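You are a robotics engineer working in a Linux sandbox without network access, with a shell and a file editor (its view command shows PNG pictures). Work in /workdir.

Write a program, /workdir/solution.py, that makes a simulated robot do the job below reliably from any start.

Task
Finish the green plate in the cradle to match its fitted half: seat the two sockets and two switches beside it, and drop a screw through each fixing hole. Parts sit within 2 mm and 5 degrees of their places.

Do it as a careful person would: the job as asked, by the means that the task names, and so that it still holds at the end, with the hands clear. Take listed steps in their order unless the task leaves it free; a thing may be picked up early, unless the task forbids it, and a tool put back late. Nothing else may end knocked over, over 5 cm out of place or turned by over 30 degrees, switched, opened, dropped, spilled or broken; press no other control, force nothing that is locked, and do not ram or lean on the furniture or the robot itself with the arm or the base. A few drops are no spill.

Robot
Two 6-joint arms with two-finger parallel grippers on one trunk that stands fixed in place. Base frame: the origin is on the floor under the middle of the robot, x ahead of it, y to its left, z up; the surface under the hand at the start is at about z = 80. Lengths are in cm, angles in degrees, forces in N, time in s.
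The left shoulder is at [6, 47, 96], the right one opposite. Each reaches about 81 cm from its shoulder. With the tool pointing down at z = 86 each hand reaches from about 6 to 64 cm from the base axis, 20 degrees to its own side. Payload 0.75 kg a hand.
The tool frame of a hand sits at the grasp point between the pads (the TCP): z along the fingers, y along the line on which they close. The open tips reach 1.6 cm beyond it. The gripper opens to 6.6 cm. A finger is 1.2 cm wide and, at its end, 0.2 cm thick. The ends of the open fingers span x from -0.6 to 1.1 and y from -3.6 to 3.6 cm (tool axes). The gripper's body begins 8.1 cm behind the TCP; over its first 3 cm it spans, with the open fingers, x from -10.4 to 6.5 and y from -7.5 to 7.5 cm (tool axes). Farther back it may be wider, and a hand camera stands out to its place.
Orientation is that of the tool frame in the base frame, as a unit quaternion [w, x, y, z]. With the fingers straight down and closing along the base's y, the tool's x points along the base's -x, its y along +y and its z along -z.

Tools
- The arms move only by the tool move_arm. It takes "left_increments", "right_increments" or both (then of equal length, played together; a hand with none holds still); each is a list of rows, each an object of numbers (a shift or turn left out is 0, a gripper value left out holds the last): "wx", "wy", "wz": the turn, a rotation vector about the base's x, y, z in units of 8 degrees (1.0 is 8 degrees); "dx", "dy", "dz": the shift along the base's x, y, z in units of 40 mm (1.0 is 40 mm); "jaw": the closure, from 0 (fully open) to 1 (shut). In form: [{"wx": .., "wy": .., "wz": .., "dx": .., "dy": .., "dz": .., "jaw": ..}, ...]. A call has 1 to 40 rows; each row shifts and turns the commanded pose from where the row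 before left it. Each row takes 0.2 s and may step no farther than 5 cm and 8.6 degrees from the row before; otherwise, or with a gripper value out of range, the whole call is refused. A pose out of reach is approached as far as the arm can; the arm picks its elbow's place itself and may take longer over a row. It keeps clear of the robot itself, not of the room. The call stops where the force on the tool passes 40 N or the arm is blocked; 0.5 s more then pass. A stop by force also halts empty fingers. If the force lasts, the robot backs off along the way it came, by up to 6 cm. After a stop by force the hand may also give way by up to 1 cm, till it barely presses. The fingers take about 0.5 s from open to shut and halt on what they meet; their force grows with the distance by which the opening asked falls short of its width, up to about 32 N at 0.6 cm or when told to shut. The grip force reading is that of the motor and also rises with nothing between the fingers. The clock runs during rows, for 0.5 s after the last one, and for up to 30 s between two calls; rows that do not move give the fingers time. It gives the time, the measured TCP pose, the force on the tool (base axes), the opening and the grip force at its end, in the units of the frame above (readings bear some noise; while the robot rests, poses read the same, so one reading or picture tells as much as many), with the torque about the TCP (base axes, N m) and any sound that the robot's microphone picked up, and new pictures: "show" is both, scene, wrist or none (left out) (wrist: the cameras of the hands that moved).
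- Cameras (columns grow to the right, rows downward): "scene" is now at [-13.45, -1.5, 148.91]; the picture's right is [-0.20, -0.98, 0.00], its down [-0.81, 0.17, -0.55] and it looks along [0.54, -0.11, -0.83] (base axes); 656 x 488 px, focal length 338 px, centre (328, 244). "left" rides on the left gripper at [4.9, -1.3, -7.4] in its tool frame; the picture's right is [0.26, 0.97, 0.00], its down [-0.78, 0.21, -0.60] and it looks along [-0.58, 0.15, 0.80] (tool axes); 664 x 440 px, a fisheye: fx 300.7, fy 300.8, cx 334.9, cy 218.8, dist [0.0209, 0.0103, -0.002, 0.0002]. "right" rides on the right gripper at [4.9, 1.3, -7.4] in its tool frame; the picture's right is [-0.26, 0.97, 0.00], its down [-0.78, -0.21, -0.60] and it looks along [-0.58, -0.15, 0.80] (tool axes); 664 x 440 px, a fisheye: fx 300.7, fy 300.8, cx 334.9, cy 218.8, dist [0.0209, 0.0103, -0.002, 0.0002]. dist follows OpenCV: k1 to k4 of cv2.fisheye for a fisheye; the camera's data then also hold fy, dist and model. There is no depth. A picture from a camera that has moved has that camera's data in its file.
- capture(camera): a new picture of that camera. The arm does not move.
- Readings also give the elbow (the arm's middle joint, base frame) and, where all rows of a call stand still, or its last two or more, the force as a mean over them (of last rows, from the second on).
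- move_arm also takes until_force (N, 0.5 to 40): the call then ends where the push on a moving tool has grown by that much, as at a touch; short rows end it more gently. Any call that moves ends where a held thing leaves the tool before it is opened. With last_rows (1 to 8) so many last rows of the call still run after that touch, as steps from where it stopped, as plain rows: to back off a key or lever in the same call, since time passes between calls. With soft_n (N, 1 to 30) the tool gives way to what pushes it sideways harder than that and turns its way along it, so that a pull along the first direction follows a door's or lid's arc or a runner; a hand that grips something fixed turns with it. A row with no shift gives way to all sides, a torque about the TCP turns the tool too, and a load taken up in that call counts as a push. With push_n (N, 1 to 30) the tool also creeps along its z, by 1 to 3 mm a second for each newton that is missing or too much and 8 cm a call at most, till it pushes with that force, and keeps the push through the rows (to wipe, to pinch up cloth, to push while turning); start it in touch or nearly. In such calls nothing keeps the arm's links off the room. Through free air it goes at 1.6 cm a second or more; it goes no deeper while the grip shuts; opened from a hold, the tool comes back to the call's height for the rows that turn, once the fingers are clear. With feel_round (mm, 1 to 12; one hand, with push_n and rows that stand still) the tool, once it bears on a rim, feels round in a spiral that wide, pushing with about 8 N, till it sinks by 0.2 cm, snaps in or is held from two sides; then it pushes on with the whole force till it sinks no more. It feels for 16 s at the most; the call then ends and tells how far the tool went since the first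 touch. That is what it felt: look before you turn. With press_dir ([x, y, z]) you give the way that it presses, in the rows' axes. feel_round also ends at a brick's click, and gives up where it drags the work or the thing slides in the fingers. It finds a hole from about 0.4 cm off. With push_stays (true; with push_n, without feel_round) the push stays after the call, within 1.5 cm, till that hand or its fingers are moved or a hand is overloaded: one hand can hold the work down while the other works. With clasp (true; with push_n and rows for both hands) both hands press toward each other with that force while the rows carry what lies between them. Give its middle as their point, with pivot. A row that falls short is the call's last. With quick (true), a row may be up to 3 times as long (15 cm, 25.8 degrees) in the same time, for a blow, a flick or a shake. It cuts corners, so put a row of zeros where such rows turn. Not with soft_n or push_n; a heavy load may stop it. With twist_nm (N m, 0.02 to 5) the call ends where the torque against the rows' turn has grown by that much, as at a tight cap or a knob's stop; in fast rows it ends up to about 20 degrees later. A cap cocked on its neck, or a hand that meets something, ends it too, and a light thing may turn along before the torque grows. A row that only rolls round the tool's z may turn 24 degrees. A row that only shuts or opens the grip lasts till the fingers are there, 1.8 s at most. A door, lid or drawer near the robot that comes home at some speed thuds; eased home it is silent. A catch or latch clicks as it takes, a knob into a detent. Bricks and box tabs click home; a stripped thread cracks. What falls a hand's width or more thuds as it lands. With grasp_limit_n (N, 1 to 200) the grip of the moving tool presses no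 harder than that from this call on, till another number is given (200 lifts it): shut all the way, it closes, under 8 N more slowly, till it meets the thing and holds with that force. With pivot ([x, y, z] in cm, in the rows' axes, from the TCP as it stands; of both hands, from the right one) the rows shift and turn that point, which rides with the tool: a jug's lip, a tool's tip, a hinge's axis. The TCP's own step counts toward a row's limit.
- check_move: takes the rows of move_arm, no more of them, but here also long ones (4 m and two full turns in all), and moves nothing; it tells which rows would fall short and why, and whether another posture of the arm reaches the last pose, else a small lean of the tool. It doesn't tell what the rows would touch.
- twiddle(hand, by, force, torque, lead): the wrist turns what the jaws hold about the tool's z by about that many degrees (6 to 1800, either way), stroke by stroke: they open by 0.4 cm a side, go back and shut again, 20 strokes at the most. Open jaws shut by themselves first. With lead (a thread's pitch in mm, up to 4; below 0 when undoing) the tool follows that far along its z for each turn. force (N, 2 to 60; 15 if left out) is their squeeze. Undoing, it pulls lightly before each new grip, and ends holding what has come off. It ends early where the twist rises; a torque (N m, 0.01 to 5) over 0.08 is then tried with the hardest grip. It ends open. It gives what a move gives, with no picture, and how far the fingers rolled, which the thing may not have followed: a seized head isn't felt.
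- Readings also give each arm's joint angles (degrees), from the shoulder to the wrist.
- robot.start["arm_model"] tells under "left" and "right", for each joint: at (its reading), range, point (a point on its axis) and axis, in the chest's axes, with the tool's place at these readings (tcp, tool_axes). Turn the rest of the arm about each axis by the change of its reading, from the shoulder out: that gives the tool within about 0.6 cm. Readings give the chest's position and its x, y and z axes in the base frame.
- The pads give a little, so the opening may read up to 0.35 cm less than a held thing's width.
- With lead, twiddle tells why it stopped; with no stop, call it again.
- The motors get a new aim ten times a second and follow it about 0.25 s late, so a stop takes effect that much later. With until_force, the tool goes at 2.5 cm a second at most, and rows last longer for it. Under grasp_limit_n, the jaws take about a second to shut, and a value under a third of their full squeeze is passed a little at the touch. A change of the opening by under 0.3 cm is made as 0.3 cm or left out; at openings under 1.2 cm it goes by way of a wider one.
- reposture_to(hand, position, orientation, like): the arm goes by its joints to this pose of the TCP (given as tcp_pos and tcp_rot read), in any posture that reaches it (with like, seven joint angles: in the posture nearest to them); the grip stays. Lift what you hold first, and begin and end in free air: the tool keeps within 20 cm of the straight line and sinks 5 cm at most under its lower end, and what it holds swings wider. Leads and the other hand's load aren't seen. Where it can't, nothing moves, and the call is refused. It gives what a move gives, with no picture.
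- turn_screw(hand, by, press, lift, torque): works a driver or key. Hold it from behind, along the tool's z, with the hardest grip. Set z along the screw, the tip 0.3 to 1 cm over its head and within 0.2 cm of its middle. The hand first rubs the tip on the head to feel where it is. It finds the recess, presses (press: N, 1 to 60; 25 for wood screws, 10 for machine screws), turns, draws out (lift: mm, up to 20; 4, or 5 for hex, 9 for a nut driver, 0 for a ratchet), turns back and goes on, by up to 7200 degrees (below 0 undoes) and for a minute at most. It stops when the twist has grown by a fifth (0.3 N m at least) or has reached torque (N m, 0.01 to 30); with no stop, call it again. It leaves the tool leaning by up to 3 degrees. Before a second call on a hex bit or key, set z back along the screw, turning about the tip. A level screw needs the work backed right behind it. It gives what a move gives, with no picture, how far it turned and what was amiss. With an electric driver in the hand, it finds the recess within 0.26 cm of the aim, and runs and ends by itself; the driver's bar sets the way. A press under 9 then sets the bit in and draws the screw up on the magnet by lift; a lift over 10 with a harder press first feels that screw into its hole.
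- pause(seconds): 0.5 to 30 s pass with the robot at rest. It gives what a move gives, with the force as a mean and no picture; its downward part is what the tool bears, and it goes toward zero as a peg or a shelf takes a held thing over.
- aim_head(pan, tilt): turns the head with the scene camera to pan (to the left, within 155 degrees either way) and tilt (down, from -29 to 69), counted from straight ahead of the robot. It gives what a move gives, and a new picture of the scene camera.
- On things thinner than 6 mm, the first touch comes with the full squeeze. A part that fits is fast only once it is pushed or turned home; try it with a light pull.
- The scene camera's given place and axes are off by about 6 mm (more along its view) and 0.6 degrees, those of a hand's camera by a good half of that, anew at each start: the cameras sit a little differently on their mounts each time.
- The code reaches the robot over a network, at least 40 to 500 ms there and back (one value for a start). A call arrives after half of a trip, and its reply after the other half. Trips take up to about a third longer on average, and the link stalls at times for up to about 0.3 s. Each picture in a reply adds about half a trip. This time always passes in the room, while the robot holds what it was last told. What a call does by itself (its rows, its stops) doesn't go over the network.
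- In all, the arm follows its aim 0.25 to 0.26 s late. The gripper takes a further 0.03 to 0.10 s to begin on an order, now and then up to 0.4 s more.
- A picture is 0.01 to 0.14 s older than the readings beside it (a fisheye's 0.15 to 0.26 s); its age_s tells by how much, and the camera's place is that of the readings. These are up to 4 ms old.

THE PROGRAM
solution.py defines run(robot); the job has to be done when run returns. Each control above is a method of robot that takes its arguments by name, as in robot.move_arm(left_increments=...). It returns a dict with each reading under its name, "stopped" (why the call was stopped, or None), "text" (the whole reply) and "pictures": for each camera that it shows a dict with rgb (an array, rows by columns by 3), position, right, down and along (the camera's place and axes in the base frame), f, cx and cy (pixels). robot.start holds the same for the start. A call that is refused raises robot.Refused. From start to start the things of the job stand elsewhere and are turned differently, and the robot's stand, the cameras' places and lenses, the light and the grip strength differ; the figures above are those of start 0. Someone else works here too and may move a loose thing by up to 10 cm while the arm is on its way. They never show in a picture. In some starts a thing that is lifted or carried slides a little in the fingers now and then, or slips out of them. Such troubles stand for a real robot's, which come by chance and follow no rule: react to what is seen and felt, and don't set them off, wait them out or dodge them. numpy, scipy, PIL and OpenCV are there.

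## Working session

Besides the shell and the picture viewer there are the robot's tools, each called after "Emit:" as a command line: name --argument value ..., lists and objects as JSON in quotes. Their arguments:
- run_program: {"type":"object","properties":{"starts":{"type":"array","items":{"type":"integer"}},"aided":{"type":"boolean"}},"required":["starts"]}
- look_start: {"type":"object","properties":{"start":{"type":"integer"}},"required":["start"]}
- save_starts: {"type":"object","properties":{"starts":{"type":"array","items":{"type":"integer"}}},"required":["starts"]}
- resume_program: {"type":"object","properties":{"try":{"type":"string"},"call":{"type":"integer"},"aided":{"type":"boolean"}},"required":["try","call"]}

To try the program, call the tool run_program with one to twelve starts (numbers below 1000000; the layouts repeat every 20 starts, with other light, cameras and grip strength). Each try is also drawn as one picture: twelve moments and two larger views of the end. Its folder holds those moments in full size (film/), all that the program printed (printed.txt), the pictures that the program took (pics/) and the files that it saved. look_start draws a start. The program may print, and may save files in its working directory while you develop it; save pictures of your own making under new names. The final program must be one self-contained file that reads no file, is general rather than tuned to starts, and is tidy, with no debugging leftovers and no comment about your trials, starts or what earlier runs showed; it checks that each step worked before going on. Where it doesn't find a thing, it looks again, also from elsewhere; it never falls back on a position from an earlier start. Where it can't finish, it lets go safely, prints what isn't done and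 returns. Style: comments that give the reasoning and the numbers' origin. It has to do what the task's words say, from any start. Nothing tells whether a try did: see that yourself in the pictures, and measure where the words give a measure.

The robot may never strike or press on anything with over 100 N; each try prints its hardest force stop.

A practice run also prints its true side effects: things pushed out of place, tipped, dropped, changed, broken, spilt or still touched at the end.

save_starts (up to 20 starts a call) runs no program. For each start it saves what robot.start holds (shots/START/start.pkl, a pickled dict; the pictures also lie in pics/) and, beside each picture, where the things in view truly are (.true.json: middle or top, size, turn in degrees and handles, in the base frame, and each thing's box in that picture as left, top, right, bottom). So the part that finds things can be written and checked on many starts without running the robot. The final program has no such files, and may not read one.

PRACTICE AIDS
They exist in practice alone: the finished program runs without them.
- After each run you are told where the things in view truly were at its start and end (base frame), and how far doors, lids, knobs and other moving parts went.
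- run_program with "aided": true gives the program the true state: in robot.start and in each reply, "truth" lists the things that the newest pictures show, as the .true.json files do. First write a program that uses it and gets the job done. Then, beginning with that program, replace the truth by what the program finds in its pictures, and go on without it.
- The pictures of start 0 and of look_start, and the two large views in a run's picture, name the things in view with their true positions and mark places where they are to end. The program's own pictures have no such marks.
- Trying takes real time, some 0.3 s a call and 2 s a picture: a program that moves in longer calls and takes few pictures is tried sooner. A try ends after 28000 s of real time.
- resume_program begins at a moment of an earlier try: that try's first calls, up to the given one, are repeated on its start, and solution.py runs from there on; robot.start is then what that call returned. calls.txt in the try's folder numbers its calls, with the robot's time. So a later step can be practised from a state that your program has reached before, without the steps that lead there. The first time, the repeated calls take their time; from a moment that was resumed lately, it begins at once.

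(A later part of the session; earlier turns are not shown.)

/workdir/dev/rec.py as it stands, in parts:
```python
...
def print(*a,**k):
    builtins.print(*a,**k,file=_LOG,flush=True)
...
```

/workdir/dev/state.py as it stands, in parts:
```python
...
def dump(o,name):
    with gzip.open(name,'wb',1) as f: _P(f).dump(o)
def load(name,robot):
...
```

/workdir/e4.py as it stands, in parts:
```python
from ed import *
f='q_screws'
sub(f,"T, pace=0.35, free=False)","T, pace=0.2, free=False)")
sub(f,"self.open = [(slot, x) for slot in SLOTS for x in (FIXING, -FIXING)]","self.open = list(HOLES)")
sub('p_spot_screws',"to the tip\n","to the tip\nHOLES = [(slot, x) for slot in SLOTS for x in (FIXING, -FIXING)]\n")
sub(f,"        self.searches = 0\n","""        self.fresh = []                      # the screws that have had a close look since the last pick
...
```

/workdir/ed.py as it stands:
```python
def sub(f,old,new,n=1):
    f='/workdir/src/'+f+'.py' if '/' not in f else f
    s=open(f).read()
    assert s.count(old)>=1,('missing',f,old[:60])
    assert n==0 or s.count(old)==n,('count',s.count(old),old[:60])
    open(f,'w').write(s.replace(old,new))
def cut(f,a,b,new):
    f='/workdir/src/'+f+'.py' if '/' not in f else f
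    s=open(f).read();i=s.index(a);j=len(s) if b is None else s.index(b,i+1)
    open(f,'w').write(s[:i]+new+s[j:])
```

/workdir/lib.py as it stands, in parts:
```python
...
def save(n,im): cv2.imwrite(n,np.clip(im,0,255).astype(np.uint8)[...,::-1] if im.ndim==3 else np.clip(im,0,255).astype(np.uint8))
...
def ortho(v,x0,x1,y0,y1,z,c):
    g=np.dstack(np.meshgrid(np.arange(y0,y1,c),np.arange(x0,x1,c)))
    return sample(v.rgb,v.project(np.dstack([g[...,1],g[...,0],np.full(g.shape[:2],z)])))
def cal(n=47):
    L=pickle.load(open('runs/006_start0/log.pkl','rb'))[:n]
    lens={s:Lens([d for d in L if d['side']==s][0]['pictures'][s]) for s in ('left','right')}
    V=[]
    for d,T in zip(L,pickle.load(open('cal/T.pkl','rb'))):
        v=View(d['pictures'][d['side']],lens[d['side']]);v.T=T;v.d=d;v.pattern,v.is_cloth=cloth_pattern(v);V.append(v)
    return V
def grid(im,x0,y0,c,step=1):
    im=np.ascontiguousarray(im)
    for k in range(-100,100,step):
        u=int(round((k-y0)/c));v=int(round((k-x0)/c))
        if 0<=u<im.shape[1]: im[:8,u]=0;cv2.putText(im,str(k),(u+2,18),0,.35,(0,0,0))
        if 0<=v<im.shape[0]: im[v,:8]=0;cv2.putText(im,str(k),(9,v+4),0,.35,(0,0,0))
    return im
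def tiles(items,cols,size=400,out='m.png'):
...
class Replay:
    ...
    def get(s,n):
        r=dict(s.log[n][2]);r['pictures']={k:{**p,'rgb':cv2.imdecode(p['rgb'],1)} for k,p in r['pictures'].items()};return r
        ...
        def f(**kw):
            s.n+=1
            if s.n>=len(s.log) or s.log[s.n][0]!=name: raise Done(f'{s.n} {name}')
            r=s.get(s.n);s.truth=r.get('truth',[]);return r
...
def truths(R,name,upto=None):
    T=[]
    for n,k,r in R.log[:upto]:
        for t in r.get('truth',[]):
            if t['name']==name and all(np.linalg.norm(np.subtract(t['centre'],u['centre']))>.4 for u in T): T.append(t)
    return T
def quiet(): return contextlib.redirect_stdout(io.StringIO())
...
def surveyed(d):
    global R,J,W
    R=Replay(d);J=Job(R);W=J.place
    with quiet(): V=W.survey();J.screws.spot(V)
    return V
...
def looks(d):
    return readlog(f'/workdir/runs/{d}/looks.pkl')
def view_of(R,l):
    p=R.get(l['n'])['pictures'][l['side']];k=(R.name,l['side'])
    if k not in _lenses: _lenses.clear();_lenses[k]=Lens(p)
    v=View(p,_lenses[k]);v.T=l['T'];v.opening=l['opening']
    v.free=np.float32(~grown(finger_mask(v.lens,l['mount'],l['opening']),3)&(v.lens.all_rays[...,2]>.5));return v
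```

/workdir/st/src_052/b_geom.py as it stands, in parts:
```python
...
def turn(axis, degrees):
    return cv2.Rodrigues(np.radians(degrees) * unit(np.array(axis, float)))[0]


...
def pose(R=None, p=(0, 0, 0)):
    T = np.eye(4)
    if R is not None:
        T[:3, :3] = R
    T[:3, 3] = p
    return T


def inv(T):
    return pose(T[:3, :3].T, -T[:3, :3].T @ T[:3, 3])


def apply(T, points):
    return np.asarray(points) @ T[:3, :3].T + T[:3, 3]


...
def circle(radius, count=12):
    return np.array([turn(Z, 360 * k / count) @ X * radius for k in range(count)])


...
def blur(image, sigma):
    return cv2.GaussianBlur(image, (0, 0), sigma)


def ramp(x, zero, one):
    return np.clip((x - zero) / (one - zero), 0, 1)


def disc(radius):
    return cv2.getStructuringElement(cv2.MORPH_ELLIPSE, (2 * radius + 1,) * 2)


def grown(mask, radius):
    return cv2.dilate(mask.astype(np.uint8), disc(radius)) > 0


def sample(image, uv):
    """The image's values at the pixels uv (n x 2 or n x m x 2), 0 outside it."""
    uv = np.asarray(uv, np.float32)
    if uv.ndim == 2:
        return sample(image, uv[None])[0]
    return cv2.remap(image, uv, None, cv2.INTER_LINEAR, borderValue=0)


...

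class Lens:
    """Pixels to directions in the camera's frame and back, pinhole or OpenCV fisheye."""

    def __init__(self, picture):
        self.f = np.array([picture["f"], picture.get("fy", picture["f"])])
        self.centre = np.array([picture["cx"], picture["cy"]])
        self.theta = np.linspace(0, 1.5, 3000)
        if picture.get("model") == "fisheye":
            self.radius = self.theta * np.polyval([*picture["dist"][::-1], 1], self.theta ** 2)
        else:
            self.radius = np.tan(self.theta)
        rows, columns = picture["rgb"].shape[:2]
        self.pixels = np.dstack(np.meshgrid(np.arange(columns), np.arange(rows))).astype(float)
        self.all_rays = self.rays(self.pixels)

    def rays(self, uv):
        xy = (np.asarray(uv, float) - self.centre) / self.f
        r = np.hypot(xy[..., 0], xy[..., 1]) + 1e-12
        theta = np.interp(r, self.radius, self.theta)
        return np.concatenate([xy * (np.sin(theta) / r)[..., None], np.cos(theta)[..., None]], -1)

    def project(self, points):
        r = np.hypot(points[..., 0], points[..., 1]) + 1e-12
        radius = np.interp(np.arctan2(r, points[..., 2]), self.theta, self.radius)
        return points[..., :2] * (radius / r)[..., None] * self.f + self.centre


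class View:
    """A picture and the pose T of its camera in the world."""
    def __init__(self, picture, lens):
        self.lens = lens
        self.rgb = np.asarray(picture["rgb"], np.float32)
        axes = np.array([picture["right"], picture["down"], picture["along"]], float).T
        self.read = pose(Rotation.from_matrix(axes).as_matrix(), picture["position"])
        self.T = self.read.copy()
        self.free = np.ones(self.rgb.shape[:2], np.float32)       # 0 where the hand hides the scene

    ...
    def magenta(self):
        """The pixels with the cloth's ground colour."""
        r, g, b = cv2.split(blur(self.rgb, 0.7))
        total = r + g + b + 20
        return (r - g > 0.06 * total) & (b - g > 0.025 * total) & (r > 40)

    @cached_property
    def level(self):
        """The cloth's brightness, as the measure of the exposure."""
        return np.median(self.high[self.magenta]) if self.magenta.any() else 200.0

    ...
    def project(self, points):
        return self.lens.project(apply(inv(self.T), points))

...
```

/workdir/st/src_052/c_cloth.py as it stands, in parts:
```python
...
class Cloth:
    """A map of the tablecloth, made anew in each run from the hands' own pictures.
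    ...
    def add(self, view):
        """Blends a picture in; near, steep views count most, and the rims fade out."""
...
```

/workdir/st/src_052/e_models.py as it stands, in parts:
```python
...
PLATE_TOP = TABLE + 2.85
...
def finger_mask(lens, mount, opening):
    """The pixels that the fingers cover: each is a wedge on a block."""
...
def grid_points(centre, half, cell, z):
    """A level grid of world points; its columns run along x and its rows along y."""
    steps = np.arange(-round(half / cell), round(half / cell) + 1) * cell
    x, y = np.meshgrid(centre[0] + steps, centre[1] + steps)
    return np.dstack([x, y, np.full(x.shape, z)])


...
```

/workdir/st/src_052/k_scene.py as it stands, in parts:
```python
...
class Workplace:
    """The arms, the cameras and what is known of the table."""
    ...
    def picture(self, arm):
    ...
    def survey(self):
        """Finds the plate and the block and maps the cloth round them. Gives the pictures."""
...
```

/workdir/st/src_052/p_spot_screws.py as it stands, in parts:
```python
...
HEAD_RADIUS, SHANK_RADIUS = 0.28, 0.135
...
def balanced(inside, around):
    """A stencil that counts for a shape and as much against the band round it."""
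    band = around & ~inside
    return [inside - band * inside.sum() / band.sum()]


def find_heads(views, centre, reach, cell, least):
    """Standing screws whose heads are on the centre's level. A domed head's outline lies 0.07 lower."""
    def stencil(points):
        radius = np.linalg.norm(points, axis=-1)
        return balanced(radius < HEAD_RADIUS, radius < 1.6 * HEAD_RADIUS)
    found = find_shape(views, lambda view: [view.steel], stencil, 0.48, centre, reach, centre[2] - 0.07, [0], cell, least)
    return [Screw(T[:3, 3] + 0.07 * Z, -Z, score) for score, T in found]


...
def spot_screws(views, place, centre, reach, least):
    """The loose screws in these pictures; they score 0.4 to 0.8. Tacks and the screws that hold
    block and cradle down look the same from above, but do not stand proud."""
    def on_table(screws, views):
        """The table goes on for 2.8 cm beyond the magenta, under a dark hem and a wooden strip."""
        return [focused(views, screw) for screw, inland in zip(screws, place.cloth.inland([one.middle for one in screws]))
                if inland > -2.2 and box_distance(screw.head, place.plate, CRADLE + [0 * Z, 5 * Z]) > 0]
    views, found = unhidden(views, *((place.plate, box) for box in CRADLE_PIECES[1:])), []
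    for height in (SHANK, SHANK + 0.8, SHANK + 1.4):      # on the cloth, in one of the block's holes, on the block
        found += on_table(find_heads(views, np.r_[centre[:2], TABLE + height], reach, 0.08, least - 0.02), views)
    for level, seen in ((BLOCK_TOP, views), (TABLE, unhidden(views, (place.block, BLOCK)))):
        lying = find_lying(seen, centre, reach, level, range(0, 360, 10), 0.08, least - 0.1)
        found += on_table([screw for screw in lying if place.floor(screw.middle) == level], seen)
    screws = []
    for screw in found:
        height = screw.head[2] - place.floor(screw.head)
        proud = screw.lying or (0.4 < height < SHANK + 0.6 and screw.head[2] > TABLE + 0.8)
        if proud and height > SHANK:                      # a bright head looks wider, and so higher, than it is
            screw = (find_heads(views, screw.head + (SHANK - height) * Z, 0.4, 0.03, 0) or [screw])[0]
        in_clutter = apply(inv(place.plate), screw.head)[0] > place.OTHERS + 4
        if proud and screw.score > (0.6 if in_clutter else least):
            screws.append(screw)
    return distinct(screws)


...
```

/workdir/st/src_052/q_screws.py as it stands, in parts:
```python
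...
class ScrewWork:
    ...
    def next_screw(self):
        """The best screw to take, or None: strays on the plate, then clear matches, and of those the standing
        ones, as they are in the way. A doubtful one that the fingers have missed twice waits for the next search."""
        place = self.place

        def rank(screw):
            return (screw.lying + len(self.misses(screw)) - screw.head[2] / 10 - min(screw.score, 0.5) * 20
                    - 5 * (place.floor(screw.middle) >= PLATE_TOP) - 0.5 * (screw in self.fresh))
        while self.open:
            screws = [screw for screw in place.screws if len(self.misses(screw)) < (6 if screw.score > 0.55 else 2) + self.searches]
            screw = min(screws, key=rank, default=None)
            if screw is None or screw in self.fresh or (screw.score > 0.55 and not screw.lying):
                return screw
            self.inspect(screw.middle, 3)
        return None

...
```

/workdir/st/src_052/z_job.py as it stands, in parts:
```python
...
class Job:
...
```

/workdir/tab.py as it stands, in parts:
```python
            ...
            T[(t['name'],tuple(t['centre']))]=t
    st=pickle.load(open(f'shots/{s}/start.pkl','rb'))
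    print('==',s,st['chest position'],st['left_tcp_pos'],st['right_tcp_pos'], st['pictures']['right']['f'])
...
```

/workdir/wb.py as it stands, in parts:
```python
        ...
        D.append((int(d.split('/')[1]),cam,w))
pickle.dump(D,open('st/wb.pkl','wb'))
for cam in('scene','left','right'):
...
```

```bash
cd /workdir && cat > wb2.py <<'EOF'
exec(open('lib.py').read())
D=pickle.load(open('st/wb.pkl','rb'));rows=[]
for s,cam,w in D:
    p=pickle.load(open(f'shots/{s}/start.pkl','rb'))['pictures'][cam]
    v=View(p,None);m=np.median(blur(v.rgb,1)[v.magenta],0)
    rows.append([s,['scene','left','right'].index(cam),*w,*m,v.magenta.mean()])
A=np.array(rows);print('least cloth',np.sort(A[:,-1])[:8])
for c in range(3):
    B=A[(A[:,1]==c)&(A[:,2:5].max(1)<238)]
    w=np.log(B[:,[2,4]]/B[:,[3]]);r,g,b=B[:,5:8].T
    t=(b-g-.55*(r-g))/(.8*b+.55*r)
    F=np.c_[t,np.ones(len(t))];co=np.linalg.lstsq(F,w,rcond=None)[0]
    print(c,len(B),'t',np.percentile(t,[0,50,100]),'raw sd',w.std(0),'coef',co.ravel(),'res',(w-F@co).std(0),np.abs(w-F@co).max(0))
    F=np.c_[np.log(r/g),np.log(b/g),np.ones(len(t))];co=np.linalg.lstsq(F,w,rcond=None)[0]
    print('    2par',co.ravel(),'res',(w-F@co).std(0),np.abs(w-F@co).max(0))
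EOF
python3 wb2.py
```

```text
least cloth [0.048 0.054 0.054 0.061 0.062 0.064 0.065 0.065]
0 85 t [-0.12  -0.014  0.109] raw sd [0.033 0.029] coef [-0.807  0.737 -0.02  -0.006] res [0.014 0.01 ] [0.038 0.022]
    2par [ 0.463 -0.326 -0.395  0.52  -0.168 -0.008] res [0.012 0.01 ] [0.04  0.022]
1 59 t [-0.067  0.02   0.094] raw sd [0.029 0.026] coef [-0.733  0.742  0.008 -0.029] res [0.017 0.012] [0.042 0.039]
    2par [ 0.388 -0.339 -0.45   0.494 -0.075 -0.014] res [0.017 0.012] [0.038 0.041]
2 44 t [-0.063 -0.     0.074] raw sd [0.03  0.027] coef [-0.803  0.771 -0.006 -0.016] res [0.015 0.01 ] [0.038 0.03 ]
    2par [ 0.382 -0.348 -0.529  0.551 -0.039 -0.025] res [0.015 0.01 ] [0.039 0.024]
```

```bash
cd /workdir && python3 - <<'EOF'
from ed import *
sub('b_geom','''class Lens:
    """Pixels to directions in the camera's frame and back, pinhole or OpenCV fisheye."""

    def __init__(self, picture):
''','''def is_magenta(rgb):
    """The pixels with the cloth's ground colour."""
    r, g, b = cv2.split(blur(rgb, 0.7))
    total = r + g + b + 20
    return (r - g > 0.06 * total) & (b - g > 0.025 * total) & (r > 40)


def colour_gains(rgb):
    """The gains of red, green and blue that take a warm or cold cast out of a picture of the cloth.
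    In white light the magenta's blue lies 0.55 as far over its green as its red does, glare or not."""
    cloth = rgb[is_magenta(rgb)]
    if len(cloth) < 2000:
        return np.ones(3, np.float32)
    r, g, b = np.median(cloth, 0)
    cold = np.clip((b - g - 0.55 * (r - g)) / (b + 0.55 * r), -0.15, 0.15)
    return np.float32([1 + cold, 1, 1 - cold])


class Lens:
    """Pixels to directions in the camera's frame and back, pinhole or OpenCV fisheye."""

    def __init__(self, picture):
        self.gains = colour_gains(np.asarray(picture["rgb"], np.float32))
''')
sub('b_geom','''        self.rgb = np.asarray(picture["rgb"], np.float32)
        axes''','''        raw = np.asarray(picture["rgb"], np.float32)
        # What is burnt out has lost the cast already.
        self.rgb = raw * (1 + (lens.gains - 1) * ramp(np.minimum.reduce(cv2.split(raw)), 255, 215)[..., None])
        axes''')
sub('b_geom','''        """The pixels with the cloth's ground colour."""
        r, g, b = cv2.split(blur(self.rgb, 0.7))
        total = r + g + b + 20
        return (r - g > 0.06 * total) & (b - g > 0.025 * total) & (r > 40)
''','''        return is_magenta(self.rgb)
''')
EOF
python3 - <<'EOF'
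exec(open('lib.py').read())
for d in sorted(glob.glob('runs/05[23]*'))+sorted(glob.glob('runs/047*')):
    d=d[5:]
    R=Replay(d)
    L=[l for l in looks(d) if l['side']=='right' and l['plate'] is not None][::3]
    out=[]
    for l in L:
        v=view_of(R,l);p=apply(l['plate'],grid_points((0,2.3),2,.2,.5).reshape(-1,3));uv=v.project(p)
        if sample(v.free,uv).mean()<.8 or l['holds']: continue
        w=np.median(sample(v.rgb,uv),0);raw=np.median(sample(np.float32(R.get(l['n'])['pictures']['right']['rgb']),uv),0)
        out.append([w[1],(w[0]-w[2])/w[1],(raw[0]-raw[2])/raw[1]])
    out=np.array(sorted(out));k=np.linspace(0,len(out)-1,4).round().astype(int)
    print(d,v.lens.gains[0].round(3),v.rgb.dtype,out[k,0].round(),out[k,2].round(2),out[k,1].round(2))
EOF
```

```text
052_start180 0.978 float32 [241. 247. 247. 248.] [0.08 0.08 0.08 0.07] [0.05 0.06 0.06 0.05]
052_start182 1.036 float32 [ 46. 254. 255. 255.] [ 0.08 -0.03 -0.03 -0.  ] [ 0.15 -0.01 -0.02  0.  ]
052_start183 1.019 float32 [142. 180. 189. 212.] [-0.01 -0.01 -0.01 -0.01] [0.03 0.03 0.03 0.02]
052_start185 0.977 float32 [229. 233. 233. 253.] [0.07 0.08 0.08 0.02] [0.03 0.04 0.04 0.01]
052_start186 1.082 float32 [206. 211. 231. 241.] [-0.09 -0.05 -0.08 -0.02] [0.07 0.11 0.06 0.05]
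052_start188 1.019 float32 [197. 218. 231. 241.] [-0.04 -0.04 -0.05 -0.05] [-0.   -0.   -0.02 -0.02]
052_start192 0.992 float32 [245. 245. 255. 255.] [0.07 0.07 0.   0.  ] [0.06 0.06 0.   0.  ]
052_start193 1.034 float32 [235. 235. 249. 249.] [-0.02 -0.02 -0.03 -0.03] [ 0.02  0.02 -0.01 -0.01]
053_start184 0.987 float32 [214. 220. 228. 247.] [0.06 0.05 0.05 0.05] [0.03 0.03 0.03 0.04]
053_start194 1.126 float32 [197. 201. 204. 221.] [-0.04 -0.03 -0.03 -0.03] [0.22 0.22 0.22 0.21]
053_start195 1.043 float32 [205. 240. 244. 247.] [-0.04 -0.04 -0.04 -0.04] [ 0.04  0.   -0.   -0.01]
053_start196 1.007 float32 [193. 197. 224. 235.] [0.06 0.06 0.06 0.06] [0.08 0.07 0.08 0.07]
053_start197 0.974 float32 [212. 223. 232. 254.] [-0.    0.04  0.05  0.  ] [-0.06 -0.01  0.01 -0.  ]
053_start198 1.09 float32 [246. 254. 255. 255.] [-0.14 -0.08 -0.   -0.  ] [0.01 0.01 0.   0.  ]
053_start199 1.15 float32 [211. 239. 247. 255.] [-0.26 -0.21 -0.18 -0.09] [0.03 0.08 0.11 0.08]
047_start161 1.035 float32 [206. 212. 212. 228.] [-0.05 -0.05 -0.05 -0.04] [0.02 0.02 0.02 0.02]
047_start163 1.045 float32 [254. 254. 254. 255.] [-0.03 -0.01 -0.   -0.  ] [-0.01 -0.    0.    0.  ]
047_start164 0.995 float32 [238. 246. 246. 255.] [0.06 0.06 0.06 0.  ] [0.05 0.05 0.05 0.  ]
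047_start167 1.005 float32 [211. 235. 244. 255.] [0.05 0.04 0.03 0.  ] [0.06 0.04 0.03 0.  ]
047_start169 0.991 float32 [217. 223. 236. 255.] [0.04 0.04 0.04 0.  ] [0.02 0.02 0.03 0.  ]
047_start171 1.029 float32 [227. 235. 250. 255.] [-0.02 -0.02 -0.02 -0.  ] [ 0.03  0.02 -0.   -0.  ]
047_start174 1.15 float32 [238. 238. 238. 238.] [-0.05 -0.05 -0.05 -0.05] [0.12 0.12 0.12 0.12]
047_start178 1.038 float32 [204. 212. 252. 255.] [-0.07 -0.07 -0.04 -0.  ] [ 0.    0.01 -0.02  0.  ]
```

```bash
cd /workdir && cat > wb3.py <<'EOF'
exec(open('lib.py').read())
def cold(rgb,q=60):
    rgb=blur(np.float32(rgb),1.5)[::3,::3];c=rgb[is_magenta(rgb)];r,g,b=c.T
    s=(r-g)/(r+40);r,g,b=np.median(c[s>np.percentile(s,q)],0)
    return (b-g-.53*(r-g))/(b+.53*r),(r-g)/r
I=[]
for d in sorted(glob.glob('runs/05[23]*'))+sorted(glob.glob('runs/047*')):
    d=d[5:]
    R=Replay(d)
    L=[l for l in looks(d) if l['side']=='right' and l['plate'] is not None][::2]
    out=[]
    for l in L:
        v=view_of(R,l);p=apply(l['plate'],grid_points((0,2.3),2,.2,.5).reshape(-1,3));uv=v.project(p)
        if sample(v.free,uv).mean()<.8: continue
        raw=np.median(sample(np.float32(R.get(l['n'])['pictures']['right']['rgb']),uv),0)
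        out.append([raw.max(),(raw[2]-raw[0])/raw[1]/2])
    out=np.array(sorted(out));out=out[out[:,0]>120];w=np.median(out[:max(2,(out[:,0]<245).sum()),1])
    P=[R.get(n)['pictures'].get('right') for n in range(0,32)];P=[p['rgb'] for p in P if p]
    c=np.array([cold(p) for p in P])
    print(d,'white %.3f'%w,'start',c[0].round(3),'survey',np.percentile(c[1:,0],[0,50,100]).round(3),c[1:,1].min().round(2))
    if d[-3:] in('194','174','186','199'): I.append((P[0],(332,220),330,d))
tiles(I,2,500)
EOF
python3 wb3.py
```

```text
052_start180 white -0.046 start [-0.078  0.638] survey [-0.08  -0.074 -0.067] 0.62
052_start182 white 0.026 start [0.01  0.615] survey [0.014 0.017 0.019] 0.6
052_start183 white 0.005 start [-0.018  0.621] survey [-0.04  -0.018 -0.013] 0.63
052_start185 white -0.040 start [-0.063  0.65 ] survey [-0.06  -0.052 -0.05 ] 0.63
052_start186 white 0.039 start [0.044 0.615] survey [0.036 0.039 0.043] 0.59
052_start188 white 0.021 start [0.001 0.625] survey [-0.003 -0.001  0.001] 0.62
052_start192 white -0.036 start [-0.073  0.636] survey [-0.07  -0.06  -0.055] 0.63
052_start193 white 0.011 start [0.009 0.593] survey [-0.007  0.001  0.002] 0.61
053_start184 white -0.028 start [-0.04   0.654] survey [-0.043 -0.036 -0.034] 0.64
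053_start194 white 0.017 start [-0.001  0.628] survey [0.002 0.007 0.01 ] 0.62
053_start195 white 0.021 start [0.019 0.603] survey [0.017 0.025 0.033] 0.56
053_start196 white -0.030 start [-0.062  0.648] survey [-0.069 -0.062 -0.059] 0.64
053_start197 white -0.021 start [-0.043  0.655] survey [-0.056 -0.044 -0.04 ] 0.64
053_start198 white 0.073 start [0.062 0.587] survey [0.068 0.07  0.074] 0.57
053_start199 white 0.136 start [0.135 0.572] survey [0.131 0.134 0.135] 0.56
047_start161 white 0.027 start [0.006 0.62 ] survey [-0.     0.018  0.022] 0.61
047_start163 white 0.009 start [0.026 0.587] survey [0.017 0.02  0.025] 0.6
047_start164 white -0.030 start [-0.05   0.641] survey [-0.054 -0.045 -0.041] 0.62
047_start167 white -0.022 start [-0.04   0.629] survey [-0.044 -0.039 -0.037] 0.62
047_start169 white -0.020 start [-0.04   0.639] survey [-0.038 -0.032 -0.029] 0.62
047_start171 white 0.011 start [0.001 0.613] survey [-0.004 -0.002  0.002] 0.59
047_start174 white 0.027 start [0.03  0.597] survey [0.023 0.029 0.036] 0.6
047_start178 white 0.032 start [0.004 0.615] survey [0.012 0.017 0.021] 0.61
```

```bash
cd /workdir && python3 - <<'EOF'
from ed import *
cut('b_geom','def colour_gains','class Lens:','''def colour_gains(rgb):
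    """The gains of red, green and blue that take a warm or cold cast out of a picture of the cloth.
    Where the parts look white, the purest magenta has its blue midway between its green and its red."""
    cloth = blur(rgb, 1.5)[is_magenta(rgb)]
    if len(cloth) < 2000:
        return np.ones(3, np.float32)
    purity = (cloth[:, 0] - cloth[:, 1]) / (cloth[:, 0] + 40)
    r, g, b = np.median(cloth[purity >= np.percentile(purity, 65)], 0)
    cold = np.clip((2 * b - g - r) / (2 * b + g + r), -0.2, 0.2)
    return np.float32([1 + cold, 1, 1 - cold])


''')
EOF
sed -n 95,125p src/b_geom.py; python3 - <<'EOF'
exec(open('lib.py').read())
D=pickle.load(open('st/wb.pkl','rb'));rows=[]
for s,cam,w in D:
    p=pickle.load(open(f'shots/{s}/start.pkl','rb'))['pictures'][cam]
    g=colour_gains(np.float32(p['rgb']))
    rows.append([s,['scene','left','right'].index(cam),w.max(),(w[2]-w[0])/w[1]/2,g[0]-1])
A=np.array(rows)
for c in range(3):
    B=A[(A[:,1]==c)&(A[:,2]<246)];e=B[:,4]-B[:,3]
    print(c,len(B),'raw sd',B[:,3].std().round(3),'res',e.mean().round(3),e.std().round(3),np.sort(e)[[0,1,-2,-1]],'all',np.percentile(A[A[:,1]==c,4],[0,5,50,95,100]))
EOF
```

```text
def peaks(scores, least, apart):
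    """Row and column of the highest places of a map, best first, at least so far apart."""
    scores, found = np.array(scores, np.float32), []
    while scores.max() > least:
        v, u = np.unravel_index(np.argmax(scores), scores.shape)
        found.append((v, u))
        cv2.circle(scores, (int(u), int(v)), apart, float(least) - 1, -1)
    return found


def is_magenta(rgb):
    """The pixels with the cloth's ground colour."""
    r, g, b = cv2.split(blur(rgb, 0.7))
    total = r + g + b + 20
    return (r - g > 0.06 * total) & (b - g > 0.025 * total) & (r > 40)


def colour_gains(rgb):
    """The gains of red, green and blue that take a warm or cold cast out of a picture of the cloth.
    Where the parts look white, the purest magenta has its blue midway between its green and its red."""
    cloth = blur(rgb, 1.5)[is_magenta(rgb)]
    if len(cloth) < 2000:
        return np.ones(3, np.float32)
    purity = (cloth[:, 0] - cloth[:, 1]) / (cloth[:, 0] + 40)
    r, g, b = np.median(cloth[purity >= np.percentile(purity, 65)], 0)
    cold = np.clip((2 * b - g - r) / (2 * b + g + r), -0.2, 0.2)
    return np.float32([1 + cold, 1, 1 - cold])


class Lens:
    """Pixels to directions in the camera's frame and back, pinhole or OpenCV fisheye."""
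0 90 raw sd 0.029 res -0.014 0.007 [-0.034 -0.027  0.001  0.003] all [-0.099 -0.061 -0.016  0.03   0.08 ]
1 66 raw sd 0.025 res -0.005 0.008 [-0.017 -0.017  0.023  0.033] all [-0.076 -0.047 -0.009  0.044  0.07 ]
2 56 raw sd 0.026 res -0.007 0.009 [-0.028 -0.022  0.01   0.011] all [-0.083 -0.053 -0.008  0.038  0.058]
```

```bash
cd /workdir && python3 - <<'EOF'
from ed import *
sub('b_geom','the purest magenta has its blue midway between its green and its red.','the purest magenta has its blue 0.47 of the way from its green to its red.')
sub('b_geom','np.clip((2 * b - g - r) / (2 * b + g + r), -0.2, 0.2)','np.clip(np.log(b / (g + 0.47 * (r - g))) / 2, -0.2, 0.2)')
sub('b_geom','return np.float32([1 + cold, 1, 1 - cold])','return np.exp(np.float32([cold, 0, -cold]))')
EOF
nproc; cat > wb4.py <<'EOF'
import sys
exec(open('lib.py').read())
cv2.setNumThreads(1)
d=sys.argv[1];out=[]
for on in (0,1):
    if not on: cg=colour_gains;colour_gains=lambda rgb:np.ones(3,np.float32)
    else: colour_gains=cg
    V=surveyed(d)
    T=truths(R,'fixing screw',32);pl=truths(R,'half-fitted plate',32)[0]
    M=W.plate@inv(pose(turn(Z,pl['yaw']+90),[*pl['centre'][:2],PLATE_TOP]))
    P=np.array([apply(M,t['centre']) for t in T])
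    tp=[s for s in W.screws if np.linalg.norm(P-s.middle,axis=1).min()<.6]
    out.append(f"{'blk' if W.block is not None else 'NOB'} {len(tp)}/{len(T)} {sorted(int(100*s.score) for s in tp)} FP {[int(100*s.score) for s in W.screws if s not in tp]}")
print(d[-3:],round(float(np.log(W.right.lens.gains[0])),3),'|',' | '.join(out))
EOF
ls -d runs/05[23]* runs/047* | cut -c6- | OMP_NUM_THREADS=1 timeout 570 xargs -P $(nproc) -n1 python3 wb4.py 2>&1
```

```text
2
161 0.032 | blk 8/8 [54, 56, 58, 66, 68, 75, 80, 80] FP [] | blk 8/8 [63, 64, 65, 68, 71, 73, 77, 78] FP []
163 0.046 | blk 8/8 [55, 60, 65, 68, 69, 70, 73, 78] FP [39, 37] | blk 8/8 [60, 60, 63, 63, 66, 70, 71, 74] FP []
164 -0.015 | blk 8/8 [52, 56, 58, 60, 64, 68, 70, 78] FP [37, 36] | blk 8/8 [59, 60, 62, 64, 68, 70, 73, 78] FP [38, 37]
167 -0.006 | blk 8/8 [65, 66, 66, 67, 68, 69, 69, 73] FP [36] | blk 8/8 [66, 67, 67, 68, 69, 70, 70, 74] FP [36]
171 0.028 | blk 8/8 [57, 64, 67, 67, 72, 73, 73, 79] FP [37] | blk 8/8 [57, 61, 67, 67, 67, 69, 74, 75] FP [37]
169 -0.006 | blk 8/8 [54, 62, 65, 67, 69, 69, 72, 72] FP [41, 35] | blk 8/8 [57, 64, 65, 67, 70, 71, 73, 73] FP [42, 35]
174 0.051 | blk 8/8 [51, 59, 65, 66, 67, 68, 70, 74] FP [41, 37, 36, 35] | blk 8/8 [48, 50, 58, 58, 60, 64, 68, 70] FP [41]
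178 0.03 | blk 8/8 [41, 71, 72, 73, 73, 74, 75, 75] FP [41] | blk 8/8 [42, 65, 69, 71, 72, 73, 74, 76] FP [41]
180 -0.039 | blk 8/8 [51, 52, 55, 55, 57, 61, 63, 70] FP [40, 36] | blk 8/8 [61, 68, 68, 69, 70, 70, 74, 75] FP [40, 37, 36]
182 0.035 | blk 8/8 [63, 66, 68, 70, 72, 74, 75, 80] FP [40, 37, 35, 35] | blk 8/8 [64, 65, 68, 72, 72, 72, 73, 78] FP [38, 35, 35]
185 -0.027 | blk 8/8 [38, 62, 63, 64, 65, 66, 66, 69] FP [] | blk 8/8 [40, 65, 69, 71, 71, 71, 72, 76] FP []
183 0.011 | blk 8/8 [67, 68, 69, 70, 72, 72, 75, 76] FP [40] | blk 8/8 [65, 67, 68, 69, 71, 73, 74, 75] FP [38]
186 0.065 | blk 7/8 [63, 66, 67, 71, 73, 78, 79] FP [36, 35] | blk 8/8 [52, 57, 62, 66, 70, 72, 75, 75] FP [36]
188 0.029 | blk 8/8 [65, 67, 67, 67, 67, 68, 70, 73] FP [36, 35] | blk 8/8 [62, 62, 67, 68, 69, 69, 70, 73] FP [36]
192 -0.035 | blk 8/8 [52, 57, 63, 66, 68, 71, 72, 72] FP [] | blk 8/8 [66, 67, 70, 72, 74, 75, 76, 78] FP []
193 0.033 | blk 8/8 [69, 69, 70, 73, 73, 73, 78, 79] FP [] | blk 8/8 [65, 65, 67, 67, 67, 71, 77, 79] FP []
184 -0.009 | blk 8/8 [49, 52, 52, 54, 56, 68, 72, 78] FP [42, 38, 35] | blk 8/8 [52, 55, 56, 57, 59, 71, 72, 78] FP [43, 38, 35, 35]
194 0.027 | blk 8/8 [56, 63, 64, 70, 71, 71, 72, 76] FP [46, 35] | blk 8/8 [55, 57, 60, 69, 70, 71, 71, 75] FP [46, 35]
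195 0.044 | blk 8/8 [65, 69, 69, 71, 71, 73, 76, 78] FP [38] | blk 8/8 [66, 69, 70, 72, 73, 73, 73, 75] FP []
196 -0.026 | blk 8/8 [57, 60, 62, 63, 65, 66, 67, 73] FP [] | blk 8/8 [63, 69, 70, 72, 73, 74, 74, 76] FP []
197 -0.01 | blk 7/8 [52, 52, 53, 53, 59, 64, 64] FP [42] | blk 7/8 [52, 56, 56, 57, 63, 66, 67] FP [41, 35]
198 0.078 | blk 8/8 [36, 48, 61, 71, 71, 73, 73, 74] FP [39, 37, 35, 35, 35] | blk 8/8 [60, 69, 71, 72, 73, 74, 75, 75] FP [44, 39]
```

```bash
cd /workdir && python3 wb4.py 053_start199; grep -v "   look\|settle" runs/053_start197/log.txt | grep -n "screws\|Trying\|inspect\|grasp\|straighten\|held" | cut -c1-260 | tail -60
```

```text
199 0.143 | NOB 1/8 [44] FP [41, 40, 38, 38, 35] | blk 8/8 [66, 67, 67, 68, 68, 73, 73, 75] FP [36]
13:screws [(0.64, 0, [29.4, -38.3, 81.7]), (0.64, 0, [36.3, -45.1, 82.5]), (0.6, 0, [28.7, -43.2, 81.6]), (0.54, 0, [45.5, -48.2, 81.7]), (0.53, 0, [45.9, -26.5, 81.6]), (0.53, 0, [41.0, -48.1, 81.7]), (0.52, 0, [22.9, -41.7, 81.6]), (0.42, 1, [29.5, -19.6, 80
89:grasp [ 36.27 -45.15  82.5 ] False cost 1 1.6 1 axis [0.34 0.   0.94] room 4.31
92:  held 202 [ 0.24 -0.   -0.49] slant 19.0 lean -3.0 score 350 tip moved [ 0.03 -0.09  0.03]
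99:grasp [ 29.39 -38.33  81.7 ] False cost 2 1.6 1 axis [0.34 0.   0.94] room 2.2
102:  held 228 [ 0.14  0.   -0.47] slant 18.9 lean 1.5 score 344 tip moved [0.1  0.04 0.07]
108:  held 247 [ 0.14  0.   -0.47] slant 22.9 lean -0.0 score 361 tip moved [ 0.11 -0.04 -0.04]
115:inspect 265 [(0.54, 0, [45.5, -48.2, 81.5])]
116:grasp [ 45.52 -48.19  81.5 ] False cost 0 1.6 1 axis [0.34 0.   0.94] room 3.19
119:  held 279 [ 0.19  0.   -0.51] slant 19.3 lean 3.5 score 332 tip moved [-0.03  0.1   0.01]
126:inspect 296 [(0.51, 0, [41.0, -48.1, 81.6])]
127:grasp [ 40.96 -48.14  81.55] False cost 1 1.6 1 axis [0.34 0.   0.94] room 1.99
130:  held 309 [ 0.15  0.   -0.51] slant 20.3 lean 3.5 score 331 tip moved [0.05 0.1  0.02]
137:grasp [ 28.67 -43.21  81.65] False cost 4 1.6 1 axis [0.34 0.   0.94] room 1.84
140:  held 331 [ 0.31 -0.   -0.58] slant 20.5 lean 0.0 score 360 tip moved [0.03 0.   0.01]
147:inspect 350 [(0.64, 0, [45.9, -26.6, 81.4])]
148:grasp [ 45.87 -26.57  81.4 ] False cost 0 1.6 1 axis [0.34 0.   0.94] room 2.13
151:  held 364 [ 0.27 -0.   -0.49] slant 22.3 lean 1.5 score 348 tip moved [0.11 0.04 0.  ]
157:  held 384 [ 0.27 -0.   -0.49] slant 25.3 lean -2.0 score 374 tip moved [ 0.08 -0.1  -0.04]
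166:inspect 403 [(0.55, 0, [22.9, -41.7, 81.6])]
167:grasp [ 22.86 -41.72  81.6 ] False cost 45 1.6 1 axis [-0.17  0.    0.98] room 4.48
170:Trying again: there is no free side of the block to turn the screw against.
172:inspect 421 [(0.75, 1, [28.1, -59.0, 80.3])]
174:grasp [ 28.12 -59.    80.28] True cost 20 1.6 1 axis [1.   0.   0.09] room 5.51
177:  straighten from 85 tilt 50 at [ 0.  -6.5  0.4] 18
178:  held 440 [ 0.09 -0.   -0.14] slant 9.0 lean -1.5 score 287 tip moved [-0.23 -0.04  0.12]
186:inspect 460 []
187:screws [(0.45, 1, [29.5, -19.5, 80.3]), (0.35, 1, [23.2, -66.5, 80.3]), (0.34, 1, [20.7, -30.0, 80.3])]
201:Trying again: no loose screw was in view.
203:inspect 498 []
204:inspect 504 []
205:inspect 511 []
206:screws [(0.4, 1, [29.4, -19.5, 80.3]), (0.31, 0, [27.6, -33.2, 81.6])]
220:Trying again: no loose screw was in view.
222:inspect 549 [(0.31, 1, [29.5, -19.5, 80.3])]
223:inspect 555 [(0.38, 0, [27.6, -33.2, 81.4])]
224:grasp [ 27.57 -33.21  81.35] False cost 2 1.6 1 axis [0.34 0.   0.94] room 4.19
228:inspect 574 [(0.61, 1, [26.5, -28.5, 80.3])]
230:grasp [ 26.51 -28.51  80.28] True cost 20 1.6 1 axis [ 1.   -0.    0.09] room 3.53
233:  straighten from 85 tilt 50 at [ 0.  -6.6  0.6] 18
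234:  held 593 [ 0.31  0.   -0.08] slant 18.0 lean -3.5 score 333 tip moved [ 0.07 -0.1   0.08]
```

```bash
cd /workdir && python3 - <<'EOF'
exec(open('lib.py').read())
V=surveyed('053_start197')
I=[]
for p in ([27.6,-33.2,81.65],[41.0,-48.1,81.65]):
    p=np.array(p)
    vs=sorted([v for v in V if sample(v.free,v.project(p[None]))[0]>.99],key=lambda v:np.linalg.norm(v.eye-p))[:5]
    I+=[(v.rgb,v.project(p),28,round(np.linalg.norm(v.eye-p))) for v in vs]+[(255*v.steel,v.project(p),28) for v in vs]
tiles(I,5,260)
EOF
```

```text
(no output)
```

View /workdir/m.png

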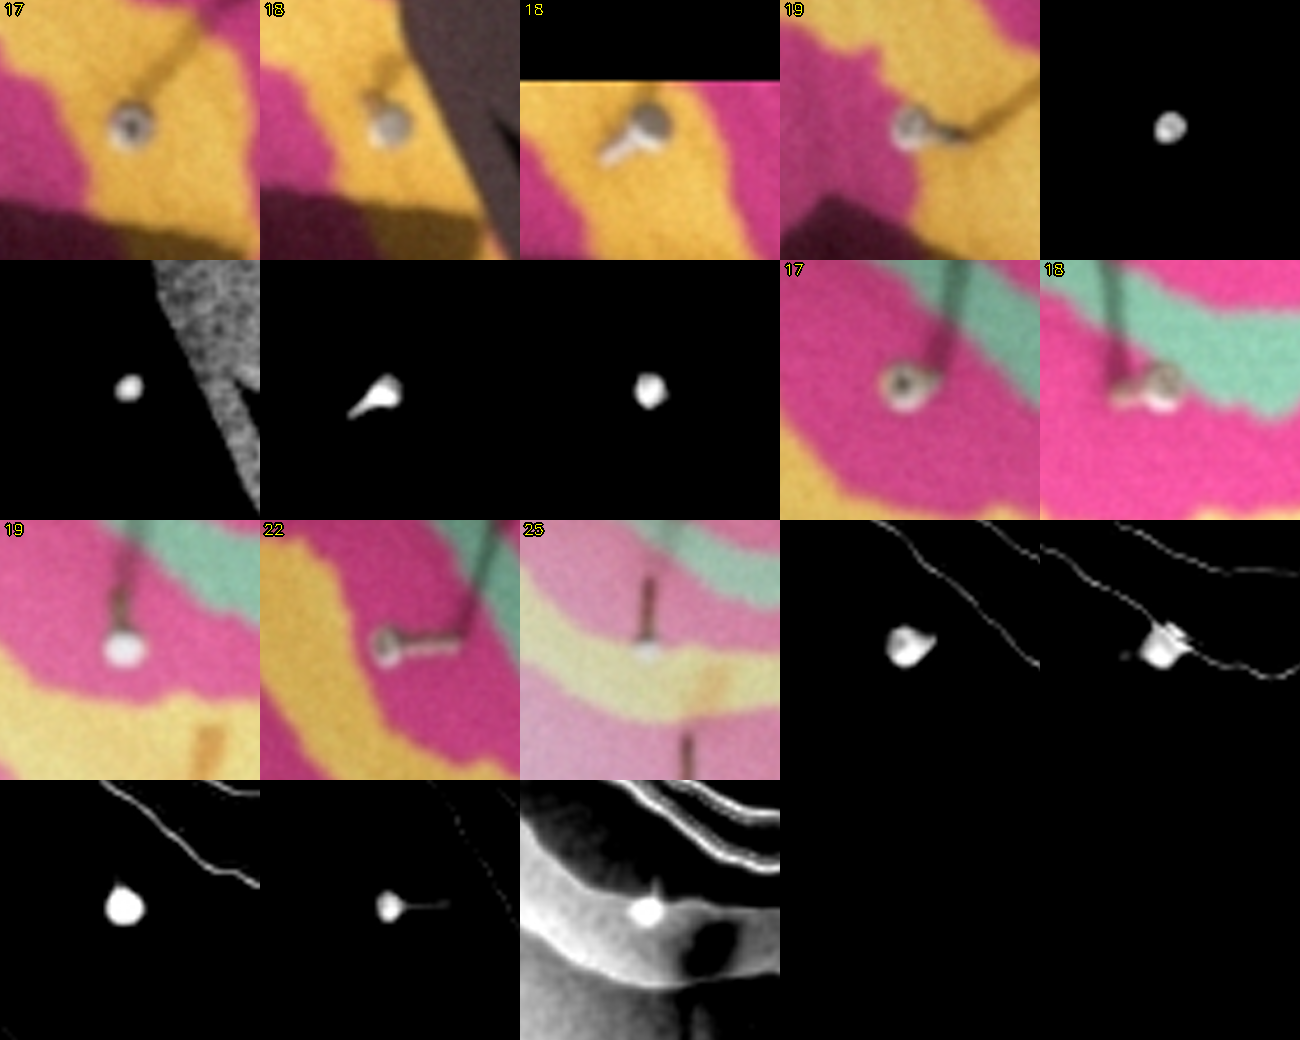

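```bash
cd /workdir && ls -d runs/*/rec.pkl | wc -l; mkdir -p st/sv; cat > wb5.py <<'EOF'
import sys
exec(open('lib.py').read())
cv2.setNumThreads(1)
d=sys.argv[1]
_p=Workplace.picture
def pic(s,arm):
    v=_p(s,arm);v.n=s.robot.n;return v
Workplace.picture=pic
R=Replay(d);J=Job(R);W=J.place
with quiet(): V=W.survey()
T=truths(R,'fixing screw',32);pl=truths(R,'half-fitted plate',32)[0]
M=W.plate@inv(pose(turn(Z,pl['yaw']+90),[*pl['centre'][:2],PLATE_TOP]))
hull=cv2.convexHull(cv2.findNonZero(cv2.erode(np.uint8(W.cloth.sum < -0.3 * W.cloth.weight), disc(2))))
pickle.dump(dict(first=R.log[0][2]['pictures']['right'],V=[(R.log[v.n][2]['pictures']['right'],v.T,v.opening) for v in V],mount=W.right.mount,plate=W.plate,block=W.block,hull=hull,truth=[(apply(M,t['centre']),t['tilt']) for t in T]),open(f'st/sv/{d}.pkl','wb'))
EOF
ls -d runs/05[23]* runs/047* | cut -c6- | OMP_NUM_THREADS=1 timeout 570 xargs -P 2 -n1 python3 wb5.py; ls st/sv | wc -l
cat > wb6.py <<'EOF'
exec(open('lib.py').read())
cv2.setNumThreads(1)
def load(f):
    S=pickle.load(open(f,'rb'));dec=lambda p:{**p,'rgb':cv2.imdecode(p['rgb'],1)}
    lens=Lens(dec(S['first']));V=[]
    for p,T,o in S['V']:
        v=View(dec(p),lens);v.T=T;v.free=np.float32(~grown(finger_mask(lens,S['mount'],o),3)&(lens.all_rays[...,2]>.5));V.append(v)
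    W=Workplace.__new__(Workplace);W.plate,W.block=S['plate'],S['block'];W.cloth=Cloth.__new__(Cloth)
    W.cloth.inland=lambda P:[Cloth.CELL*cv2.pointPolygonTest(S['hull'],tuple((p[:2]-Cloth.CORNER)/Cloth.CELL),True) for p in P]
    return V,W,S['truth']
def one(f):
    V,W,T=load(f);P=np.array([t[0] for t in T])
    S=spot_screws(V,W,apply(W.plate,(-1,-21,0)),28,.35)
    tp=[s for s in S if np.linalg.norm(P-s.middle,axis=1).min()<.6]
    dz=[s.middle[2]-P[np.linalg.norm(P-s.middle,axis=1).argmin(),2] for s in tp if not s.lying]
    f_=lambda L:' '.join(f"{int(100*s.score)}{'L'*int(s.lying)}" for s in sorted(L,key=lambda s:s.score))
    print(f[-7:-4],f"{len(tp)}/{len(T)}",f_(tp),'| FP',f_([s for s in S if s not in tp]),'| dz',np.round([min(dz),max(dz)],2),flush=True)
    return dz
if __name__=='__main__':
    import multiprocessing as mp
    dz=np.concatenate(mp.Pool(2).map(one,sorted(glob.glob('st/sv/*.pkl')),1));print(dz.mean(),dz.std())
EOF
```

```text
27
23
```

```bash
cd /workdir && export OMP_NUM_THREADS=1; python3 wb6.py; python3 - <<'EOF'
from ed import *
sub('p_spot_screws','''        return balanced(radius < HEAD_RADIUS, radius < 1.6 * HEAD_RADIUS)''','''        return balanced(radius < 0.8 * HEAD_RADIUS, (radius > HEAD_RADIUS) & (radius < 1.6 * HEAD_RADIUS))''')
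EOF
python3 wb6.py
```

```text
161 8/8 63 64 65 68L 71 73 77 78 | FP  | dz [-0.05  0.05]
163 8/8 60 60 63 63 65 70 71 74 | FP  | dz [-0.05 -0.  ]
164 8/8 59 60 62 64 68 70L 73 78L | FP 37L 38L | dz [-0.05 -0.  ]
167 8/8 66 67L 67 68 69 70 70 74 | FP 36L | dz [-0.05 -0.  ]
171 8/8 57L 61 67 67 67 69 74 75 | FP 37L | dz [-0.05 -0.  ]
169 8/8 57 64 65 67L 70 71 73 73 | FP 35L 42 | dz [-0.05 -0.  ]
178 8/8 42L 65 69 71 72 73 74L 76 | FP 41L | dz [-0.05  0.05]
174 8/8 48 50 58 58 60L 64 68L 70 | FP 41L | dz [-0.05  0.  ]
182 8/8 63L 65L 68 72 72 72 73 78 | FP 35L 35L 38L | dz [-0.1 -0. ]
180 8/8 61 68 68 69 70 70 74 75 | FP 36L 37L 40L | dz [-0.05 -0.  ]
183 8/8 65 67 68 69 71 73 74 75 | FP 38L | dz [-0. -0.]
185 8/8 40L 65 69 71 71 71 72 76 | FP  | dz [-0.05 -0.  ]
186 8/8 52 57 62L 66 70 72 75 75 | FP 36L | dz [-0. -0.]
188 8/8 62 62L 66 68L 69 69 70 73 | FP 36L | dz [-0.05 -0.  ]
192 8/8 66L 67 70 72L 74 75 76 78 | FP  | dz [-0.05 -0.  ]
193 8/8 65 65 67 67 67 71 77 79 | FP  | dz [-0.05 -0.  ]
184 8/8 52 55 56 57 59 71 72L 78L | FP 35L 35L 38L 43L | dz [-0.05 -0.  ]
194 8/8 55 57 60L 69 70 71 71L 75 | FP 35L 46L | dz [-0. -0.]
195 8/8 66 69L 70 72 73 73 73 75 | FP  | dz [-0. -0.]
196 8/8 63 69 70 72 73 74 74 76 | FP  | dz [-0.05 -0.  ]
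197 7/8 52 56 56 57 63 66 67 | FP 35L 41L | dz [-0.05 -0.  ]
198 8/8 60L 69 71 72 73 74 75 75L | FP 39L 44 | dz [-0.05  0.05]
199 8/8 66 67 67 68 68 73 73 75 | FP 36L | dz [-0.05 -0.  ]
-0.012119442236159243 0.024140240714082113
163 8/8 63 74 76 78 79 80 85 90 | FP  | dz [-0.05 -0.  ]
161 8/8 68 68L 70 71 79 80 88 91 | FP 40 | dz [-0.05  0.1 ]
164 8/8 70L 73 77 78L 78 81 81 86 | FP 37L 38L | dz [-0.05 -0.  ]
167 8/8 67L 76 79 80 83 85 86 86 | FP 36L 36 | dz [-0.05 -0.  ]
171 8/8 57L 74 75 75 80 85 87 92 | FP 37L | dz [-0. -0.]
169 8/8 67L 78 80 84 85 87 91 93 | FP 35L 43 | dz [-0. -0.]
174 8/8 60L 66 68 68L 70 75 75 82 | FP 41L | dz [-0.05  0.  ]
178 8/8 42L 74L 82 84 84 86 86 86 | FP 35 36 41L 49 | dz [-0.    0.05]
182 8/8 63L 65L 82 83 85 86 86 94 | FP 35L 35L 38L | dz [-0.05 -0.  ]
180 8/8 63 80 80 81 82 87 88 91 | FP 36L 37L 40L | dz [-0.05 -0.  ]
183 8/8 71 80 82 82 84 85 88 90 | FP 38L | dz [-0. -0.]
185 8/8 40L 72 79 83 86 88 89 91 | FP  | dz [-0.05 -0.  ]
186 8/8 54 62L 76 82 88 88 89 90 | FP 36L | dz [-0. -0.]
188 8/8 62L 68L 78 79 79 82 84 85 | FP 36L | dz [-0.05 -0.  ]
192 8/8 66L 72L 83 83 85 85 87 89 | FP  | dz [-0.05 -0.  ]
193 8/8 78 80 80 82 83 84 86 86 | FP  | dz [-0.05 -0.  ]
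184 8/8 69 71 72 72L 75 78L 79 84 | FP 35L 35L 38L 43L | dz [-0.05 -0.  ]
194 8/8 60L 71L 75 78 79 80 86 88 | FP 35L 46L | dz [-0. -0.]
195 8/8 69L 75 78 83 83 86 87 87 | FP  | dz [-0.05 -0.  ]
196 8/8 74 81 82 83 83 85 86 90 | FP  | dz [-0.05 -0.  ]
197 8/8 50 66 70 71 73 74 80 82 | FP 35L 41L | dz [-0.1 -0. ]
198 8/8 60L 75L 81 81 82 86 86 87 | FP 39L 40 55 | dz [-0.    0.05]
199 8/8 67 73 74 74 81 85 86 90 | FP 36L | dz [-0.05 -0.  ]
-0.007955599958304103 0.02279447728794486
```

```bash
cd /workdir && python3 - <<'EOF'
from ed import *
sub('p_spot_screws','''    """Standing screws whose heads are on the centre's level. A domed head's outline lies 0.07 lower."""''','''    """Standing screws whose heads are on the centre's level. A domed head's outline lies 0.07 lower.
    Its outer fifth counts for nothing, as a bright ground tints it in a soft picture."""''')
sub('p_spot_screws','they score 0.4 to 0.8','they score 0.4 to 0.9')
sub('q_screws','(screw.score > 0.55 and not screw.lying)','(screw.score > 0.62 and not screw.lying)')
EOF
python3 - <<'EOF'
exec(open('lib.py').read())
import json
P=set();O=set();S=set()
for f in glob.glob('shots/*/pics/*.true.json'):
    T=[t for g in glob.glob(os.path.dirname(f)+'/*.true.json') for t in json.load(open(g))['things']]
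    pl=[t for t in T if t['name']=='half-fitted plate']
    if not pl: continue
    c=np.array(pl[0]['centre'][:2])
    for t in T:
        p=tuple(np.round(t['centre'][:2]-c).astype(int).tolist())
        (P if t['name'] in('six amp socket','piano switch') else S if t['name']=='fixing screw' else O).add(p if t['name'] in('six amp socket','piano switch','fixing screw') else (t['name'],p))
print(sorted(P));print(sorted(O));A=np.array(list(S));print(A.min(0),A.max(0))
R=Replay('053_start199')
for n in range(1,8):
    p=R.get(n)['pictures'].get('scene')
    if p: break
v=View(p,Lens(p));im=ortho(v,15,95,-100,30,80,.12);im=grid(im,15-37.8,-100+20,.12,10)
for x,y in P: cv2.circle(im,(int((y+80)/.12),int((x+22.8)/.12)),3,(0,0,0),-1)
for x,y in S: cv2.circle(im,(int((y+80)/.12),int((x+22.8)/.12)),2,(0,0,255),-1)
save('m.png',im)
EOF
```

```text
[(-13, 31), (-13, 33), (-12, 14), (-12, 17), (-12, 18), (-11, 13), (-11, 16), (-11, 19), (-11, 20), (-11, 26), (-11, 27), (-11, 28), (-11, 37), (-10, 24), (-10, 28), (-10, 30), (-10, 38), (-9, 15), (-9, 22), (-9, 26), (-9, 31), (-8, 23), (-8, 27), (-8, 35), (-7, 30), (-7, 41), (-6, 35), (-5, 37), (-4, 23), (-4, 29), (-4, 34), (-2, 26), (-2, 28), (-1, 22), (-1, 23), (-1, 29), (-1, 35), (1, 24), (1, 26), (1, 27), (2, 26), (2, 37), (3, 22), (3, 26), (4, 28), (5, 30), (5, 38), (6, 25), (7, 21), (7, 32), (8, 22), (8, 31), (8, 33), (8, 35), (9, 22), (11, 17), (12, 8), (12, 12), (13, 11), (13, 18), (14, 11), (14, 24), (14, 25), (14, 29), (14, 30), (14, 37), (16, 10), (16, 29), (17, 14), (18, 18), (18, 20), (18, 37), (20, 24), (20, 29), (22, 19), (22, 28)]
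[('cover plate', (19, -18)), ('cover plate', (36, -23)), ('fan regulator knob', (42, 5)), ('half-fitted plate', (0, 0)), ('narrow varnished back box', (36, -23)), ('upturned back box', (37, 12))]
[-16 -44] [ 9 -6]
```

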